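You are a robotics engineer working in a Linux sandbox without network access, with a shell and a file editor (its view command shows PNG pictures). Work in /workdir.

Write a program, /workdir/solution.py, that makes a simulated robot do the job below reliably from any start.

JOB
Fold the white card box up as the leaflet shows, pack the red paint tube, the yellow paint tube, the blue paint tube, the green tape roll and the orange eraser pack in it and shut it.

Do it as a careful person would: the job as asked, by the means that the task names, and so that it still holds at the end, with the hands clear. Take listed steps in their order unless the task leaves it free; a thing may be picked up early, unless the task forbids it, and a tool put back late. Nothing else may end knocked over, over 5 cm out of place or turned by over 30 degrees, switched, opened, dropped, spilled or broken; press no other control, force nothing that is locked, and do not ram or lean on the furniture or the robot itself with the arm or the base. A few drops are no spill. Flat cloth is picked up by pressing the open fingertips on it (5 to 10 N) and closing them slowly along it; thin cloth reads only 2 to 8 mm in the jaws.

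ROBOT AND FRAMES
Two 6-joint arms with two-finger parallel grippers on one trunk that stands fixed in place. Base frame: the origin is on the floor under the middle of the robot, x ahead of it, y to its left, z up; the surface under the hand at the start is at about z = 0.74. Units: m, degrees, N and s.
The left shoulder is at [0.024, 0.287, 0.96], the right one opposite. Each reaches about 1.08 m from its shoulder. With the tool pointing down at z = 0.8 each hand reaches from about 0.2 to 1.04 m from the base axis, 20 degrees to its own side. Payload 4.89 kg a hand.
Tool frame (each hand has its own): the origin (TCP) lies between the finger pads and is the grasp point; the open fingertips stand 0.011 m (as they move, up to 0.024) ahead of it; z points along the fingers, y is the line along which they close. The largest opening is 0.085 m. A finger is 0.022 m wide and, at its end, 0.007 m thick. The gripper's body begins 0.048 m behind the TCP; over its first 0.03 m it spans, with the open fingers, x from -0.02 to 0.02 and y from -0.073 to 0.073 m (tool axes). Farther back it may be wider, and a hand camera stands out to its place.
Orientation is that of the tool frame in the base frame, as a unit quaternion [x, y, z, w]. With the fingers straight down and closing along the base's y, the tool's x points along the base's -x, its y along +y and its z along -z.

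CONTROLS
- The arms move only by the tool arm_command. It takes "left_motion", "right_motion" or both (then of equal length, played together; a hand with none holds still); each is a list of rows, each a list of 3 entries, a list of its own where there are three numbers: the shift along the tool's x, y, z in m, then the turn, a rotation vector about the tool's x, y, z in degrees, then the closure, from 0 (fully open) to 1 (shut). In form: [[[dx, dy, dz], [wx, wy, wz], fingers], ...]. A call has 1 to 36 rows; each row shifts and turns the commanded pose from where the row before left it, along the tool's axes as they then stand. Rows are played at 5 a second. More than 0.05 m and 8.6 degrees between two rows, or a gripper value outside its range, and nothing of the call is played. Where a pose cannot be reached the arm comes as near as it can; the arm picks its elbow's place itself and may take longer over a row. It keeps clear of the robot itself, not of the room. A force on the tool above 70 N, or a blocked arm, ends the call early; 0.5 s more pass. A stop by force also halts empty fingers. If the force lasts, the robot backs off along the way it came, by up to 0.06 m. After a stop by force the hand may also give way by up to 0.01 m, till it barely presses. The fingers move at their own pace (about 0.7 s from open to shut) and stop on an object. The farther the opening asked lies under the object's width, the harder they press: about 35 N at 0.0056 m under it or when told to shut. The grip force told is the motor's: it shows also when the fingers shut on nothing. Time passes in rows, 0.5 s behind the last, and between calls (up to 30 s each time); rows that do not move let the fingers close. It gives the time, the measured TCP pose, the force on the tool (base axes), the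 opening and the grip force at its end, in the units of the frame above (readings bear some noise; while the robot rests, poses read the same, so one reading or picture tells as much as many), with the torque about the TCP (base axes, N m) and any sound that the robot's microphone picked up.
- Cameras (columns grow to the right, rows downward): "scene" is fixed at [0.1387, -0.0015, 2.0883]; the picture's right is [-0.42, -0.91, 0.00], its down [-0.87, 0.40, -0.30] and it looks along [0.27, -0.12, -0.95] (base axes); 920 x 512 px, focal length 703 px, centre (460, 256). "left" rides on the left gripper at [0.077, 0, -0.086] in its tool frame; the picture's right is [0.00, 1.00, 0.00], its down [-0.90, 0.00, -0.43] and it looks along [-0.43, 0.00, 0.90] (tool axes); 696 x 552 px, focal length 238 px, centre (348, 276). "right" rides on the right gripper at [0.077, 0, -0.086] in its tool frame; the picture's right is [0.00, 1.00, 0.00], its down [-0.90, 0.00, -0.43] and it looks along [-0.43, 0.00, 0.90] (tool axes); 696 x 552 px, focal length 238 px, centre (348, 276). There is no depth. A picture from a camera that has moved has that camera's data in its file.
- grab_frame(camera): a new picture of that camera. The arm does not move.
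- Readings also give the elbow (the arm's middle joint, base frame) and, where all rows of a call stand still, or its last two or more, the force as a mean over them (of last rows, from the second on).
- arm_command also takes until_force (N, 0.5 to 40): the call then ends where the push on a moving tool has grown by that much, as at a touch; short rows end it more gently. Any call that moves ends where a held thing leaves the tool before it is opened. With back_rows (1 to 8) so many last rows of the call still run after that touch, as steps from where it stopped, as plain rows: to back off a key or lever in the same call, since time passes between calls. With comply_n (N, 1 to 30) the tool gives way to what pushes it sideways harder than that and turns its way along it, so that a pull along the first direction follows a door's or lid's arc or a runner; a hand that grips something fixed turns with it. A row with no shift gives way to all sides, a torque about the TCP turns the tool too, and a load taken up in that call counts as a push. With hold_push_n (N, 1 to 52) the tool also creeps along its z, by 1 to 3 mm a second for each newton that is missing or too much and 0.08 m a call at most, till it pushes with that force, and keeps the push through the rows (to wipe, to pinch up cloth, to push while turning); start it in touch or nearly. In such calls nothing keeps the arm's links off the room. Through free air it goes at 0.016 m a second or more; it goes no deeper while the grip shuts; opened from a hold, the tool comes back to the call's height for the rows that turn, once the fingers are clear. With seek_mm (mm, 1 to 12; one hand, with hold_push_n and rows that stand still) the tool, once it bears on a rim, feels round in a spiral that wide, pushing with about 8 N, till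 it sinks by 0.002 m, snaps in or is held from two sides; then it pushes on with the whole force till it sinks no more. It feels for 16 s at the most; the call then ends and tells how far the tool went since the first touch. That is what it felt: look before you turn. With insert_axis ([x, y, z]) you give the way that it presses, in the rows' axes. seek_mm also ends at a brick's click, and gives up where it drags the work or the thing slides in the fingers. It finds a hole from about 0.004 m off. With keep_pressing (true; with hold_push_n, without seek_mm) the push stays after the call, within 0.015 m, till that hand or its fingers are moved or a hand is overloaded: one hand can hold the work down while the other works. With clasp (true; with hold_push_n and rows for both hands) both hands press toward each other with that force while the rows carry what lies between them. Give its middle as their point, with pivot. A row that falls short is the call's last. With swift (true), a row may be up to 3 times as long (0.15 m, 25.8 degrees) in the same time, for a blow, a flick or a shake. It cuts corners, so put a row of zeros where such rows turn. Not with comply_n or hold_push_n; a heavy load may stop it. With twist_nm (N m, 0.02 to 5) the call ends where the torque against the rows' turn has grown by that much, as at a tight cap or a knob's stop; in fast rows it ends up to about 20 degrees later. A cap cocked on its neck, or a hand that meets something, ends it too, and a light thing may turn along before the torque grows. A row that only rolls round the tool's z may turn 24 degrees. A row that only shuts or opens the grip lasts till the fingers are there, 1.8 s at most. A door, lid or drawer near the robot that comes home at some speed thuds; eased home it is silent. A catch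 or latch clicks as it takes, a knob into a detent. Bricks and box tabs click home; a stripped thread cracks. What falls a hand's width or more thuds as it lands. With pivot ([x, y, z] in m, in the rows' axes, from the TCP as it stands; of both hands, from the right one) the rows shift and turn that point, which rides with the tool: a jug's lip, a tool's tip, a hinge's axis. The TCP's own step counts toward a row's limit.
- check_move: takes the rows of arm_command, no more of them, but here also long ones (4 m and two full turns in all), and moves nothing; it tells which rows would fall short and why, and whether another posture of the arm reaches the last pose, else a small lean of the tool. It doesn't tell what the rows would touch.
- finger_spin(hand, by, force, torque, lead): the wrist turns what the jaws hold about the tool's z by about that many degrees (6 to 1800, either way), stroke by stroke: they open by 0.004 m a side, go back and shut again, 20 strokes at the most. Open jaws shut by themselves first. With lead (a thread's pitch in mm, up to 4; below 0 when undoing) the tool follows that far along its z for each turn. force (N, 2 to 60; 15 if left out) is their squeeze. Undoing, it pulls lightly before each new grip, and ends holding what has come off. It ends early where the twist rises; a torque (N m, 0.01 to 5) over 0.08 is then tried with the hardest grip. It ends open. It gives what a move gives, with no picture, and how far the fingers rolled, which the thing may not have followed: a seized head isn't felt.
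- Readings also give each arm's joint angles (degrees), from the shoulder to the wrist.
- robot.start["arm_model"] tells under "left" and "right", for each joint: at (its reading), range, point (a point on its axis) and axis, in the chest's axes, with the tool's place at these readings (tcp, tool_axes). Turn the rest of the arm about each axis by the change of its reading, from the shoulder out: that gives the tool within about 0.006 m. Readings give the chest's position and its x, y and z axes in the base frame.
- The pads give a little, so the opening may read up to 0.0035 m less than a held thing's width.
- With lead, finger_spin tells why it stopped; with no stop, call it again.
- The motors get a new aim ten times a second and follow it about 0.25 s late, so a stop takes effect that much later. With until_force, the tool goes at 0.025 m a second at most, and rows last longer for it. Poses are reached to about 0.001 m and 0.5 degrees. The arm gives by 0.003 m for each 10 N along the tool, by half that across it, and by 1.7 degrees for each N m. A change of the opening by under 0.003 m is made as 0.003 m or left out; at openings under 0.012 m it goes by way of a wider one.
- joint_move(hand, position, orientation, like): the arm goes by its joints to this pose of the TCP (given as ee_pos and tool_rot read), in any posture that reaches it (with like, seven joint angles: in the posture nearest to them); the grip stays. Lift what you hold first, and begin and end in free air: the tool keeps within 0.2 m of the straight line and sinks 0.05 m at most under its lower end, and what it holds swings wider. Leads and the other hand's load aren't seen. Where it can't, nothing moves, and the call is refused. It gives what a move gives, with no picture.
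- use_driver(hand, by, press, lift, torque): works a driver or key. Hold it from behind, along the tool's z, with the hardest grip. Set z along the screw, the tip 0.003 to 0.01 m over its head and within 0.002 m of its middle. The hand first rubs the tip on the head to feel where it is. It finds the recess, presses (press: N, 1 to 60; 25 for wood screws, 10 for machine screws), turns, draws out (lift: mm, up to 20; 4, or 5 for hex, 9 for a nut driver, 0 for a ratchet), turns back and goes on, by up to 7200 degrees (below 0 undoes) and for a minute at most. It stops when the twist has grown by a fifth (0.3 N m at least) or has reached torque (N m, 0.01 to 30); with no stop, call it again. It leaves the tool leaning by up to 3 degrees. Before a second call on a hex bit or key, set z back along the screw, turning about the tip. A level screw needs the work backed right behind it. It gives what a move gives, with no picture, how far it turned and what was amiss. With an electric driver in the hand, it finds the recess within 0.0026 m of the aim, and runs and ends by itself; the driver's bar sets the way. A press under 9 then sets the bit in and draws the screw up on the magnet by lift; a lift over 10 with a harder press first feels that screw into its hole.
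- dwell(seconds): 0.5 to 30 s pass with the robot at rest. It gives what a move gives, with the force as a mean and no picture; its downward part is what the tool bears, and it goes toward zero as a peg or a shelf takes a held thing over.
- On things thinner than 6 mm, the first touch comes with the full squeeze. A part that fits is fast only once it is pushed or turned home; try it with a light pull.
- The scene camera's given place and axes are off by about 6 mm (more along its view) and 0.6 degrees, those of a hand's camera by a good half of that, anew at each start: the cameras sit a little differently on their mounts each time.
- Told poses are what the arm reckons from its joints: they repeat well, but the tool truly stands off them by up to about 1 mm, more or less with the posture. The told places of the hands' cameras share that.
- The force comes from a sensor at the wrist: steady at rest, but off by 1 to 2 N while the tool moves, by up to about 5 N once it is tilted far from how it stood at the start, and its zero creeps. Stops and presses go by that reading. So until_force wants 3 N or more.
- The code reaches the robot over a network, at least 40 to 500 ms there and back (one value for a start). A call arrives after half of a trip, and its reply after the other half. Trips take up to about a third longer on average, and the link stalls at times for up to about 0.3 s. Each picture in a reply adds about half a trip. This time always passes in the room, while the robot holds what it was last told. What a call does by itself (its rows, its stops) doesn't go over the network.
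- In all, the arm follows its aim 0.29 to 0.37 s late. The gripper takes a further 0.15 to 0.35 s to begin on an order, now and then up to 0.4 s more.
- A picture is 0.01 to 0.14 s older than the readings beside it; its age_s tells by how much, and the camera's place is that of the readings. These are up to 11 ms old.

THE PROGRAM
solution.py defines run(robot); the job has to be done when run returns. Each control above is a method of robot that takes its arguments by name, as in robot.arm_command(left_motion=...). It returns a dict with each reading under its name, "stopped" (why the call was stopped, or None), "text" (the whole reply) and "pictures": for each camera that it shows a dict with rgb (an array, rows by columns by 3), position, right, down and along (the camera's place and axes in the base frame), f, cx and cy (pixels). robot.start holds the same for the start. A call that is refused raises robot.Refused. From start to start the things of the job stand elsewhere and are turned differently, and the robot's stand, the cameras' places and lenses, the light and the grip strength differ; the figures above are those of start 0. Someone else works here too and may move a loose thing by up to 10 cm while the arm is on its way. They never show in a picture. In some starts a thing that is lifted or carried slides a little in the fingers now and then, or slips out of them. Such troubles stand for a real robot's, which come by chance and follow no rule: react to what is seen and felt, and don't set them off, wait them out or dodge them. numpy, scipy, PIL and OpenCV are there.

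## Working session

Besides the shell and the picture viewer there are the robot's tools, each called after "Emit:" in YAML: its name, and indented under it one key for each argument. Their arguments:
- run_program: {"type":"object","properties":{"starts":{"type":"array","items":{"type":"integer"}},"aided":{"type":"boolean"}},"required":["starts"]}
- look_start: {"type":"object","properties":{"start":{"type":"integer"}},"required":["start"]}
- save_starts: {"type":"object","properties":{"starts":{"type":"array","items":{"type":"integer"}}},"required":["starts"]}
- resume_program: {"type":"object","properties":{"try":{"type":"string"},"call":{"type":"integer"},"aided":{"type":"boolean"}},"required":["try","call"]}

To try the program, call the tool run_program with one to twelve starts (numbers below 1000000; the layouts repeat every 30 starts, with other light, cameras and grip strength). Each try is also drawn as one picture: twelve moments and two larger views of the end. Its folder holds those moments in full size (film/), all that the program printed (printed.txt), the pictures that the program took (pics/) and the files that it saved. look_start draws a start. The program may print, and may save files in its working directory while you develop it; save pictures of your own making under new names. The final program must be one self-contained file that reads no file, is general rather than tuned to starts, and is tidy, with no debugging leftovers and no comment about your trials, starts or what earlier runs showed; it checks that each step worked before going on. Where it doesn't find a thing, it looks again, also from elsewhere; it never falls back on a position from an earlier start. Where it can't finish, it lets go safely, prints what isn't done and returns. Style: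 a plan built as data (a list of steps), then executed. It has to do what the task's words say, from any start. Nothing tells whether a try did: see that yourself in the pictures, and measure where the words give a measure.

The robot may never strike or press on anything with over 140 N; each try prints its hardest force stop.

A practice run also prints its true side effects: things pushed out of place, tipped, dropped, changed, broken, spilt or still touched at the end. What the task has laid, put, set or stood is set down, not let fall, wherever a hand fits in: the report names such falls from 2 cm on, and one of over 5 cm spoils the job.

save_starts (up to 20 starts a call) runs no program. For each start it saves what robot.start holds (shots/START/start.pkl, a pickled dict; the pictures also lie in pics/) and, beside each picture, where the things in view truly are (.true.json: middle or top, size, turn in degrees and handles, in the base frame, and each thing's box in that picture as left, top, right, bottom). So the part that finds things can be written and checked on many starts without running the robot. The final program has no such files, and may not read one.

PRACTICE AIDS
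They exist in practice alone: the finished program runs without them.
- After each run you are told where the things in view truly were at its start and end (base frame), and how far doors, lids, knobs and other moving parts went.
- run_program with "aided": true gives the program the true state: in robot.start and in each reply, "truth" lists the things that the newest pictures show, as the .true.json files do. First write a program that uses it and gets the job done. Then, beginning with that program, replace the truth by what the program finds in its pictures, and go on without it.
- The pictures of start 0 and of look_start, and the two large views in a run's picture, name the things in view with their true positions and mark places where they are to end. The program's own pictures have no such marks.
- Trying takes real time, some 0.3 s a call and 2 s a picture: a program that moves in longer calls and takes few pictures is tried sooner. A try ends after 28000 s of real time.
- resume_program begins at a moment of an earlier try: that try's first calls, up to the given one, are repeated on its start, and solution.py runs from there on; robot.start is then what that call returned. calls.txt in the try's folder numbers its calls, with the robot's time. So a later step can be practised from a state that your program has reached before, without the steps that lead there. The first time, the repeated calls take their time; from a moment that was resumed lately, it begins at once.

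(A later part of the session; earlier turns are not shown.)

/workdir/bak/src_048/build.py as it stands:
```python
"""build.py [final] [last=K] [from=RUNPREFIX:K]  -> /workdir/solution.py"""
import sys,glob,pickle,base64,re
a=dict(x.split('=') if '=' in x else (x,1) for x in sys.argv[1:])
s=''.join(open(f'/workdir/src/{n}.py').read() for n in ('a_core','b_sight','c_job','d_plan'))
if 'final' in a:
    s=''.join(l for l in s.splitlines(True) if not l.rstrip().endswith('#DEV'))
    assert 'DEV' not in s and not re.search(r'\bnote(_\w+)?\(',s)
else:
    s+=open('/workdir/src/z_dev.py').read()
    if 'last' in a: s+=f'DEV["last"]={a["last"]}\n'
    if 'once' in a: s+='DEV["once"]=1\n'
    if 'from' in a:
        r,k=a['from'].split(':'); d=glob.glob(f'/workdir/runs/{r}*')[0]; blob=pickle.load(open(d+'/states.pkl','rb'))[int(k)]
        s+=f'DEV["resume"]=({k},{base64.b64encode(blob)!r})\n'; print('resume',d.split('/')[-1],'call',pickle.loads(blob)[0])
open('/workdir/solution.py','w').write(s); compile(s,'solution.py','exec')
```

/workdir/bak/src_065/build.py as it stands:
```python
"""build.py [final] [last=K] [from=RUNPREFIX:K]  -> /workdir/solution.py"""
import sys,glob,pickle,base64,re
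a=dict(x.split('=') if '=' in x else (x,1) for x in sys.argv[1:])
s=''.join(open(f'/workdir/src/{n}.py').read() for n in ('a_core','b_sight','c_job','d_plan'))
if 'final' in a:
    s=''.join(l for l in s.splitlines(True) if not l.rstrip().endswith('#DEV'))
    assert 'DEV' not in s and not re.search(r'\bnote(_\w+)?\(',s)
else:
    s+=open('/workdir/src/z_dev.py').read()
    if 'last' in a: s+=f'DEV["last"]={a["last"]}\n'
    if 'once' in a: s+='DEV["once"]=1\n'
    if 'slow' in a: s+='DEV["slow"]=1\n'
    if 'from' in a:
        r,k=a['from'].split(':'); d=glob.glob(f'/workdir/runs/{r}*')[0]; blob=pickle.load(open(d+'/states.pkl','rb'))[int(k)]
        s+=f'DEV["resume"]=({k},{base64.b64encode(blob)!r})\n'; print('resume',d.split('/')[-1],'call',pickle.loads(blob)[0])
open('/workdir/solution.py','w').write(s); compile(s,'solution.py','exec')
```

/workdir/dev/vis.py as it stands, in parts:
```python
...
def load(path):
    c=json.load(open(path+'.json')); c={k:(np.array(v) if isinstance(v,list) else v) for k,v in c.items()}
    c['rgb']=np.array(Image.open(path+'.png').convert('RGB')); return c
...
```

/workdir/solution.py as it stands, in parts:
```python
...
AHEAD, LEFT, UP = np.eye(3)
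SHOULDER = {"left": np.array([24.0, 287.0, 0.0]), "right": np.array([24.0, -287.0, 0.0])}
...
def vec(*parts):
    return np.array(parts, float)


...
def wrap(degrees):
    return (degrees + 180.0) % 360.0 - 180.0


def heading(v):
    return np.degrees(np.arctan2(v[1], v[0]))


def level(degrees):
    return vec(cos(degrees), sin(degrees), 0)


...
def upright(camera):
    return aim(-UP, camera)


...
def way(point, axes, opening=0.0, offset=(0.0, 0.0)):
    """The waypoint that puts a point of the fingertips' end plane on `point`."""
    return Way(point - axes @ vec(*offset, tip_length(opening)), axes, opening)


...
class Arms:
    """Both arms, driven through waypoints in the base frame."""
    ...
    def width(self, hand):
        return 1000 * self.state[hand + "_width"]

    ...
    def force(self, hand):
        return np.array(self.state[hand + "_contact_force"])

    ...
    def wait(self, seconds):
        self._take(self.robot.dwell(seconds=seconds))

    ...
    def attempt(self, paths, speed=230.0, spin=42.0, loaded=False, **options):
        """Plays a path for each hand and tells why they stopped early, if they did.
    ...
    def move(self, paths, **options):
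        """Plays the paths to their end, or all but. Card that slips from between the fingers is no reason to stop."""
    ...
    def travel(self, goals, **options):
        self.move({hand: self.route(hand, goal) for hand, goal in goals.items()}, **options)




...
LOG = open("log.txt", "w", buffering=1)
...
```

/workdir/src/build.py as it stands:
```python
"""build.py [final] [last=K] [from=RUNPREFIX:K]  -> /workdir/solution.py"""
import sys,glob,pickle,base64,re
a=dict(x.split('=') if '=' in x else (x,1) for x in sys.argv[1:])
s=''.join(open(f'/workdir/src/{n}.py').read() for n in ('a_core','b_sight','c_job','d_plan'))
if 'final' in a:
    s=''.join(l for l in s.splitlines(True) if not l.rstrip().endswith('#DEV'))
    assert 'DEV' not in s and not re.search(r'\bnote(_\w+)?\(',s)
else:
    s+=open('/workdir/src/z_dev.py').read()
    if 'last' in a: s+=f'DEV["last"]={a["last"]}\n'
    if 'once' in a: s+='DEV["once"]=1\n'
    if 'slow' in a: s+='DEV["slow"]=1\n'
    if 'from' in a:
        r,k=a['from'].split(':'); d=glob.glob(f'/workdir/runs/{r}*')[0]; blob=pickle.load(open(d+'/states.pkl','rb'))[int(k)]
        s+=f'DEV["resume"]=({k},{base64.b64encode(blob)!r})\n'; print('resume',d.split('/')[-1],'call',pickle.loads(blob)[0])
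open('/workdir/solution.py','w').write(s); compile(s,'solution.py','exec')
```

```bash
cd /workdir; cat runs/078_*/log.txt; python3 - <<'E'
import numpy as np, glob
L=np.load(glob.glob('runs/078_*/lines.npy')[0])
for k in range(len(L)//13):
    g=L[k*13:k*13+12,:,1]
    print(' '.join('%.1f'%(np.clip((r-50)/(np.median(r[130:170])-50)*1.4,0,1).sum()*35.8/104) for r in g[:,40:260][:, :] ))
E
```

```text
34.7 1.40  36.0/4  36.0/4
34.7 1.50  36.0/4  36.0/4
34.7 1.50  36.0/4  36.0/4
34.7 1.50  36.0/4  36.0/4
34.3 1.70  35.7/8  35.7/8
34.3 1.50  36.0/4  36.0/5
34.3 1.40  35.7/14  36.0/5
34.3 1.50  35.7/7  35.7/8
34.3 1.50  35.7/4  36.0/4
33 1.40  35.7/13  35.7/13
33 1.50  35.7/11  35.7/11
36.8 37.2 37.1 36.9 37.2 37.2 37.1 37.0 37.5 37.1 37.1 37.4
37.5 37.3 37.0 37.3 37.3 37.7 37.1 37.2 37.2 37.2 37.3 37.4
37.3 37.3 37.6 37.2 37.3 37.0 37.1 37.1 37.4 37.6 37.4 37.1
37.2 37.3 37.3 37.0 37.5 37.3 37.2 37.3 37.5 37.2 37.4 37.3
36.8 37.7 36.9 36.9 37.1 37.0 36.9 36.6 37.5 37.2 37.0 36.7
37.1 36.9 37.1 37.2 37.0 37.0 36.8 37.0 37.1 37.3 37.0 36.9
36.8 37.1 37.5 37.0 36.9 37.0 37.7 37.1 37.5 37.2 37.2 37.4
37.1 37.0 37.0 36.9 36.8 36.9 36.9 36.9 36.7 36.9 37.5 36.8
37.1 37.0 37.1 37.0 37.0 37.3 37.5 37.1 37.1 37.0 37.1 37.4
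36.6 36.6 36.5 36.6 36.6 36.6 36.4 36.8 37.2 37.0 36.6 36.7
36.6 36.7 36.8 36.6 36.8 36.7 36.5 36.6 36.8 36.7 37.0 36.5
```

```bash
cd /workdir; python3 src/build.py >/dev/null; cat >> solution.py <<'E'

def run(robot):
    arms = Arms(robot); h = "left"
    T = {t["name"]: t for t in robot.start["truth"]}
    def goto(name, w):
        for again in range(3):
            for k in range(3):
                t = T[name]; p = vec(t["centre"][0] * 1000, t["centre"][1] * 1000, 740)
                home = heading(SHOULDER[h] - p)
                yaw = min((t["yaw"], t["yaw"] + 180), key=lambda y: abs(wrap(y - home)))
                over = lambda z, o=w: way(p + z * UP, upright(level(yaw)), o)
                arms.travel({h: over((120, 60, 30)[k])})
                T.update({t["name"]: t for t in arms.state["truth"]})
            arms.move({h: [over(4.5)]}, speed=50); arms.wait(1)
            T.update({t["name"]: t for t in arms.state["truth"]})
            if np.linalg.norm(1000 * np.array(T[name]["centre"][:2]) - p[:2]) < 4: break
            arms.move({h: [over(120)]})
        return over
    rd = lambda s: "%s%.1f/%.0f" % ("!" if s else "", arms.width(h), arms.state[h + "_finger_force"])
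    for name, ask, deep in (("red paint tube", 23.0, 7), ("yellow paint tube", 22.5, 10), ("blue paint tube", 21.7, 4)):
        over = goto(name, 49); out = []
        for _ in range(10):
            arms.attempt({h: [over(3, 34)] * 3 + [over(-deep, 34)] * 2}, speed=30); n = arms.force(h)[2]
            s = arms.attempt({h: [over(-deep, ask)] * 8}, loaded=True); a = rd(s)
            s2 = arms.attempt({h: [over(2, ask)] * 10}, speed=15, loaded=True); b = rd(s2)
            s3 = arms.attempt({h: [over(30, ask)] * 3}, speed=100); c = rd(s3)
            out.append("N%.0f %s>%s>%s;" % (n, a, b, c))
            f = arms.state[h + "_finger_force"]
            arms.attempt({h: [over(2.5, ask)] + [over(2.5, 34)] * 3}, speed=50)
            if s or s2 or s3 or f < 1 or f > 20: break
        print(name[:3], ask, *out, file=LOG)
        arms.attempt({h: [over(5), over(120)]})
        T.update({t["name"]: t for t in arms.state["truth"]})
E
cp solution.py dev/x_grip8.py
```

```text
(no output)
```

Emit:
run_program:
  starts: [36]
  aided: true

```text
start 36: the program ran to its end; ended at 211 s after 93 calls; force stops 0; side effects: kit red broken; kit yellow broken; kit blue broken; picture: runs/079_start36/film.png
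truly, at the start (base frame, m): white card box middle [0.495, 0.14, 0.741], turned -104.0 degrees; red paint tube middle [0.381, 0.356, 0.75], turned -67.0 degrees; white card box inside top [0.497, 0.14, 0.743], turned -104.0 degrees; yellow paint tube middle [0.682, 0.32, 0.75], turned -71.0 degrees; blue paint tube middle [0.601, 0.427, 0.75], turned 3.0 degrees; green tape roll middle [0.359, -0.057, 0.749], turned 152.0 degrees; orange eraser pack middle [0.449, -0.129, 0.749], turned -76.0 degrees; brass post bar middle [0.592, 0.512, 0.778], turned -90.0 degrees; white card box right back ear middle [0.556, 0.003, 0.741], turned to 0.0 degrees (shut 90.0, open 0.0); white card box right lid wing middle [0.646, -0.008, 0.741], turned to 0.0 degrees (shut 90.0, open 0.0); leather washer middle [0.535, 0.512, 0.758], turned 90.0 degrees; white card box right side middle [0.467, 0.025, 0.741], turned to 0.0 degrees (shut 90.0, open 0.0); leather washer middle [0.485, 0.512, 0.758], turned 90.0 degrees; white card box lid middle [0.669, 0.099, 0.741], turned to -0.0 degrees (shut 90.0, open 0.0); white card box back wall middle [0.584, 0.119, 0.741], turned to -0.0 degrees (shut 90.0, open 0.0); fittings board middle [0.495, 0.512, 0.749], turned -90.0 degrees
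truly, at the end (base frame, m): white card box middle [0.495, 0.14, 0.741], turned -104.0 degrees; red paint tube middle [0.381, 0.356, 0.75], turned -68.0 degrees; white card box inside top [0.497, 0.14, 0.743], turned -104.0 degrees; yellow paint tube middle [0.68, 0.324, 0.75], turned -73.0 degrees; blue paint tube middle [0.602, 0.427, 0.75], turned 3.0 degrees; green tape roll middle [0.359, -0.057, 0.749], turned 152.0 degrees; orange eraser pack middle [0.449, -0.129, 0.749], turned -76.0 degrees; brass post bar middle [0.592, 0.512, 0.778], turned -90.0 degrees; leather washer middle [0.535, 0.512, 0.758], turned 90.0 degrees; leather washer middle [0.485, 0.512, 0.758], turned 90.0 degrees; fittings board middle [0.495, 0.512, 0.749], turned -90.0 degrees; brass thumb nut middle [0.435, 0.512, 0.754], turned 90.0 degrees; white card box left side middle [0.523, 0.256, 0.741], turned to 0.0 degrees (shut 90.0, open 0.0); white card box left back ear middle [0.612, 0.235, 0.741], turned to 0.0 degrees (shut 90.0, open 0.0); white card box right back ear middle [0.556, 0.003, 0.741], turned to 0.0 degrees (shut 90.0, open 0.0); white card box right lid wing middle [0.646, -0.008, 0.741], turned to 0.0 degrees (shut 90.0, open 0.0)
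truly, parts that move: white card box right back ear turns from 90 (shut) to 0 (open) degrees: 0 at the start, 0 to 0 on the way, 0 at the end; white card box right lid wing turns from 90 (shut) to 0 (open) degrees: 0 at the start, 0 to 0 on the way, 0 at the end; white card box right side turns from 90 (shut) to 0 (open) degrees: 0 at the start, 0 to 0 on the way, 0 at the end; white card box lid turns from 90 (shut) to 0 (open) degrees: -0 at the start, -0 to -0 on the way, -0 at the end; white card box back wall turns from 90 (shut) to 0 (open) degrees: -0 at the start, -0 to -0 on the way, -0 at the end; white card box left front ear turns from 90 (shut) to 0 (open) degrees: -0 at the start, -0 to -0 on the way, -0 at the end; white card box left side turns from 90 (shut) to 0 (open) degrees: 0 at the start, 0 to 0 on the way, 0 at the end; white card box inner wall turns from 90 (shut) to 0 (open) degrees: 0 at the start, 0 to 0 on the way, 0 at the end
```

```bash
cd /workdir; cat runs/079_*/log.txt
```

```text
red 23.0 N22 24.9/7>24.9/6>24.9/6; N22 24.9/8>24.9/7>24.9/7; N23 24.9/4>24.9/5>24.9/5; N23 24.9/10>!23.1/0>23.1/0;
yel 22.5 N3 25.2/11>24.3/7>24.3/7; N22 24.3/8>24.3/7>24.3/6; N26 24.3/8>24.3/6>24.3/6; N26 24.3/7>24.3/6>24.3/7; N24 24.0/4>24.3/4>24.3/5; N23 24.3/6>24.0/4>24.0/5; N24 24.3/7>24.0/5>24.0/6; N24 20.1/5>20.1/2>20.1/2; N24 21.3/4>!21.6/0>23.1/0;
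blu 21.7 N11 24.3/12>22.5/2>22.5/3; N11 !21.9/0>21.9/0>21.9/0;
```

```bash
cd /workdir; wc -l src/*.py; grep -n "21.7" src/*.py
```

```text
  266 src/a_core.py
  345 src/b_sight.py
   16 src/build.py
  845 src/c_job.py
   17 src/collect.py
   55 src/d_plan.py
   60 src/z_dev.py
 1604 total
src/b_sight.py:82:    "red paint tube": Thing(tube_looks("red"), 0.14, 360, 87, 29, 21.7, (-61, 0, 90)),
src/b_sight.py:83:    "yellow paint tube": Thing(tube_looks("yellow"), 0.14, 360, 87, 29, 21.7, (-28, 0, 90)),
src/b_sight.py:84:    "blue paint tube": Thing(tube_looks("blue"), 0.14, 360, 87, 29, 21.7, (61, 0, 90)),
```

```bash
cd /workdir; cat src/a_core.py
```

```text
"""Folds a mailer box from its flat blank, packs five things in it and shuts it.

Lengths are in mm and angles in degrees. The box's own frame has its origin under the middle of
its floor, with x towards its right side and y towards its lid.
"""
from collections import namedtuple

import cv2
import numpy as np
from scipy.optimize import least_squares
from scipy.spatial import KDTree
from scipy.spatial.transform import Rotation

HANDS = ("left", "right")
AHEAD, LEFT, UP = np.eye(3)
SHOULDER = {"left": np.array([24.0, 287.0, 0.0]), "right": np.array([24.0, -287.0, 0.0])}
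ARM_ROOTS = np.array([(60.0, 420.0), (60.0, -420.0)])
FULL_OPENING = 85.3
HALF_TIP = 11.0
FINGER = 6.7
ROLL_LIMIT = 160.0
OUT_OF_REACH = "out of reach"


class Setback(Exception):
    """A step did not have the effect that it should have."""


def require(condition, complaint):
    if not condition:
        raise Setback(complaint)


# ---------------------------------------------------------------------------------------- geometry

def vec(*parts):
    return np.array(parts, float)


def unit(v):
    return np.asarray(v, float) / np.linalg.norm(v)


def sin(degrees):
    return np.sin(np.radians(degrees))


def cos(degrees):
    return np.cos(np.radians(degrees))


def wrap(degrees):
    return (degrees + 180.0) % 360.0 - 180.0


def heading(v):
    return np.degrees(np.arctan2(v[1], v[0]))


def level(degrees):
    return vec(cos(degrees), sin(degrees), 0)


def turn(axis, degrees):
    return Rotation.from_rotvec(unit(axis) * np.radians(degrees)).as_matrix()


def angle_between(a, b):
    return np.degrees(Rotation.from_matrix(a.T @ b).magnitude())


class Frame:
    """A place on the table and a turn about the vertical."""

    def __init__(self, origin, yaw):
        self.origin, self.yaw, self.R = np.asarray(origin, float), float(yaw), turn(UP, yaw)

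    def at(self, x, y, z=0.0):
        return self.origin + self.along(x, y, z)

    def along(self, x, y, z=0.0):
        return self.R @ vec(x, y, z)

    def world(self, points):
        return self.origin + np.asarray(points, float) @ self.R.T

    def local(self, points):
        return (np.asarray(points, float) - self.origin) @ self.R

    def gap(self, other, reach):
        """How far a point within `reach` of the origin may differ between the two frames."""
        return np.linalg.norm((self.origin - other.origin)[:2]) + reach * np.radians(abs(wrap(self.yaw - other.yaw)))


# -------------------------------------------------------------------------------------------- arms

Way = namedtuple("Way", "place axes opening")


def other(hand):
    return HANDS[hand == "left"]


def own_side(hand):
    return LEFT if hand == "left" else -LEFT


def aim(fingers, camera):
    """Tool axes with the fingers along one direction and the camera on the side of the other."""
    z = unit(fingers)
    x = unit(camera - z * np.dot(z, camera))
    return np.column_stack([x, np.cross(z, x), z])


def upright(camera):
    return aim(-UP, camera)


def leaning(away, lean, camera):
    return aim(-sin(lean) * away - cos(lean) * UP, camera)


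def tip_length(opening):
    return 24.2 - 61.0 * (1 - np.sqrt(1 - ((opening / 2 - 5) / 61.0) ** 2))


def way(point, axes, opening=0.0, offset=(0.0, 0.0)):
    """The waypoint that puts a point of the fingertips' end plane on `point`."""
    return Way(point - axes @ vec(*offset, tip_length(opening)), axes, opening)


def touch(point, axes, toward):
    """The waypoint that puts on `point` the corner of the shut fingertips that is foremost `toward`."""
    return way(point, axes, 0.0, np.sign(np.round(axes.T @ toward, 2))[:2] * (HALF_TIP, FINGER))


def shifted(waypoint, by):
    return waypoint._replace(place=waypoint.place + by)


def roll(hand, place, axes):
    """The last joint's angle: how far the camera stands round from facing the hand's shoulder."""
    camera = Rotation.align_vectors([-UP], [axes[:, 2]])[0].apply(axes[:, 0])
    return wrap(heading(camera) - heading(SHOULDER[hand] - place))


class Arms:
    """Both arms, driven through waypoints in the base frame."""

    def __init__(self, robot):
        self.robot, self.state, self.clicks = robot, robot.start, 0
        self.aimed = {hand: Way(*self.pose(hand), min(self.width(hand), FULL_OPENING)) for hand in HANDS}

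    def pose(self, hand):
        return (1000 * np.array(self.state[hand + "_ee_pos"]),
                Rotation.from_quat(self.state[hand + "_tool_rot"]).as_matrix())

    def here(self, hand):
        return Way(*self.pose(hand), self.aimed[hand].opening)

    def tip(self, hand):
        place, axes = self.pose(hand)
        return place + axes[:, 2] * tip_length(self.width(hand))

    def width(self, hand):
        return 1000 * self.state[hand + "_width"]

    def grips(self, hand):
        return self.state[hand + "_finger_force"] > 1.5

    def force(self, hand):
        return np.array(self.state[hand + "_contact_force"])

    def _take(self, reply):
        self.state = reply
        self.clicks += reply["text"].partition("heard")[2].partition("\n")[0].count("click")

    def wait(self, seconds):
        self._take(self.robot.dwell(seconds=seconds))

    def steady_force(self, hand, seconds=0.6):
        self.wait(seconds)
        return self.force(hand)

    def _rows(self, paths, speed, spin):
        now = {hand: self.aimed[hand] for hand in paths}
        rows = {hand: [] for hand in paths}
        for i in range(max(map(len, paths.values()))):
            goal = {hand: path[min(i, len(path) - 1)] for hand, path in paths.items()}
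            count = max(int(np.ceil(max(5 * np.linalg.norm(goal[hand].place - now[hand].place) / speed,
                                        5 * angle_between(now[hand].axes, goal[hand].axes) / spin, 0.5)))
                        for hand in paths)
            for hand in paths:
                a, b = now[hand], goal[hand]
                twist = Rotation.from_matrix(a.axes.T @ b.axes).as_rotvec()
                rows[hand] += [Way(a.place + (b.place - a.place) * t, a.axes @ Rotation.from_rotvec(twist * t).as_matrix(),
                                   a.opening + (b.opening - a.opening) * t) for t in np.arange(1, count + 1) / count]
            now = goal
        return rows

    def _play(self, rows, options):
        motion = {}
        for hand, ways in rows.items():
            motion[hand + "_motion"] = [
                [(a.axes.T @ (b.place - a.place) / 1000).tolist(),
                 Rotation.from_matrix(a.axes.T @ b.axes).as_rotvec(degrees=True).tolist(),
                 float(np.clip(1 - b.opening / FULL_OPENING, 0, 1))] for a, b in zip([self.aimed[hand]] + ways, ways)]
        self._take(self.robot.arm_command(**motion, **options))
        stop = self.state["stopped"] or (OUT_OF_REACH if "short by" in self.state["text"] else None)
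        for hand, ways in rows.items():
            self.aimed[hand] = Way(*self.pose(hand), ways[-1].opening) if stop else ways[-1]
        return stop

    def _near(self, hand, waypoint):
        place, axes = self.pose(hand)
        return np.linalg.norm(place - waypoint.place) < 4 and angle_between(axes, waypoint.axes) < 10

    def _off_aim(self, hand):
        return np.linalg.norm(self.aimed[hand].place - self.pose(hand)[0])

    def _lost_aim(self, hand):
        """Whether a hand stands farther off its aim than the force on it explains."""
        force = np.linalg.norm(self.force(hand))
        return self._off_aim(hand) > np.clip(force, 2, 3 + force / 2)

    def attempt(self, paths, speed=230.0, spin=42.0, loaded=False, **options):
        """Plays a path for each hand and tells why they stopped early, if they did.

        A free hand starts from where it is; a `loaded` one from the aim that it is pushed off.
        A stop also ends the push of a hand that stands still, so that push is taken up again."""
        for hand in paths:
            if self._lost_aim(hand) or not loaded and self._off_aim(hand) < 2:
                self.aimed[hand] = self.here(hand)
        rows = self._rows(paths, speed, spin)
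        for first in range(0, max(map(len, rows.values())), 36):
            stop = self._play({hand: ways[first:first + 36] for hand, ways in rows.items()}, options)
            if stop:
                for hand in set(HANDS) - set(paths):
                    if self._lost_aim(hand):
                        note("restore", hand)  #DEV
                        self.attempt({hand: [self.aimed[hand]]}, speed=30)
                return stop
        return None

    def move(self, paths, **options):
        """Plays the paths to their end, or all but. Card that slips from between the fingers is no reason to stop."""
        stop = self.attempt(paths, **options)
        if stop and "left the tool" in stop:
            nearest = {hand: int(np.argmin([np.linalg.norm(w.place - self.pose(hand)[0]) for w in path]))
                       for hand, path in paths.items()}
            stop = self.attempt({hand: path[nearest[hand]:] for hand, path in paths.items()}, **options)
        require(not stop or stop == OUT_OF_REACH and all(self._near(hand, path[-1]) for hand, path in paths.items()),
                f"a move was stopped: {stop}")

    def route(self, hand, goal):
        """Two waypoints to `goal` that turn the wrist the way round that it can go."""
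        place, axes = self.pose(hand)
        middle = (place + goal.place) / 2
        halfway = (roll(hand, place, axes) + roll(hand, goal.place, goal.axes)) / 2
        camera = level(heading(SHOULDER[hand] - middle) + halfway)
        return [Way(middle, aim(axes[:, 2] + goal.axes[:, 2], camera), goal.opening), goal]

    def travel(self, goals, **options):
        self.move({hand: self.route(hand, goal) for hand, goal in goals.items()}, **options)
```

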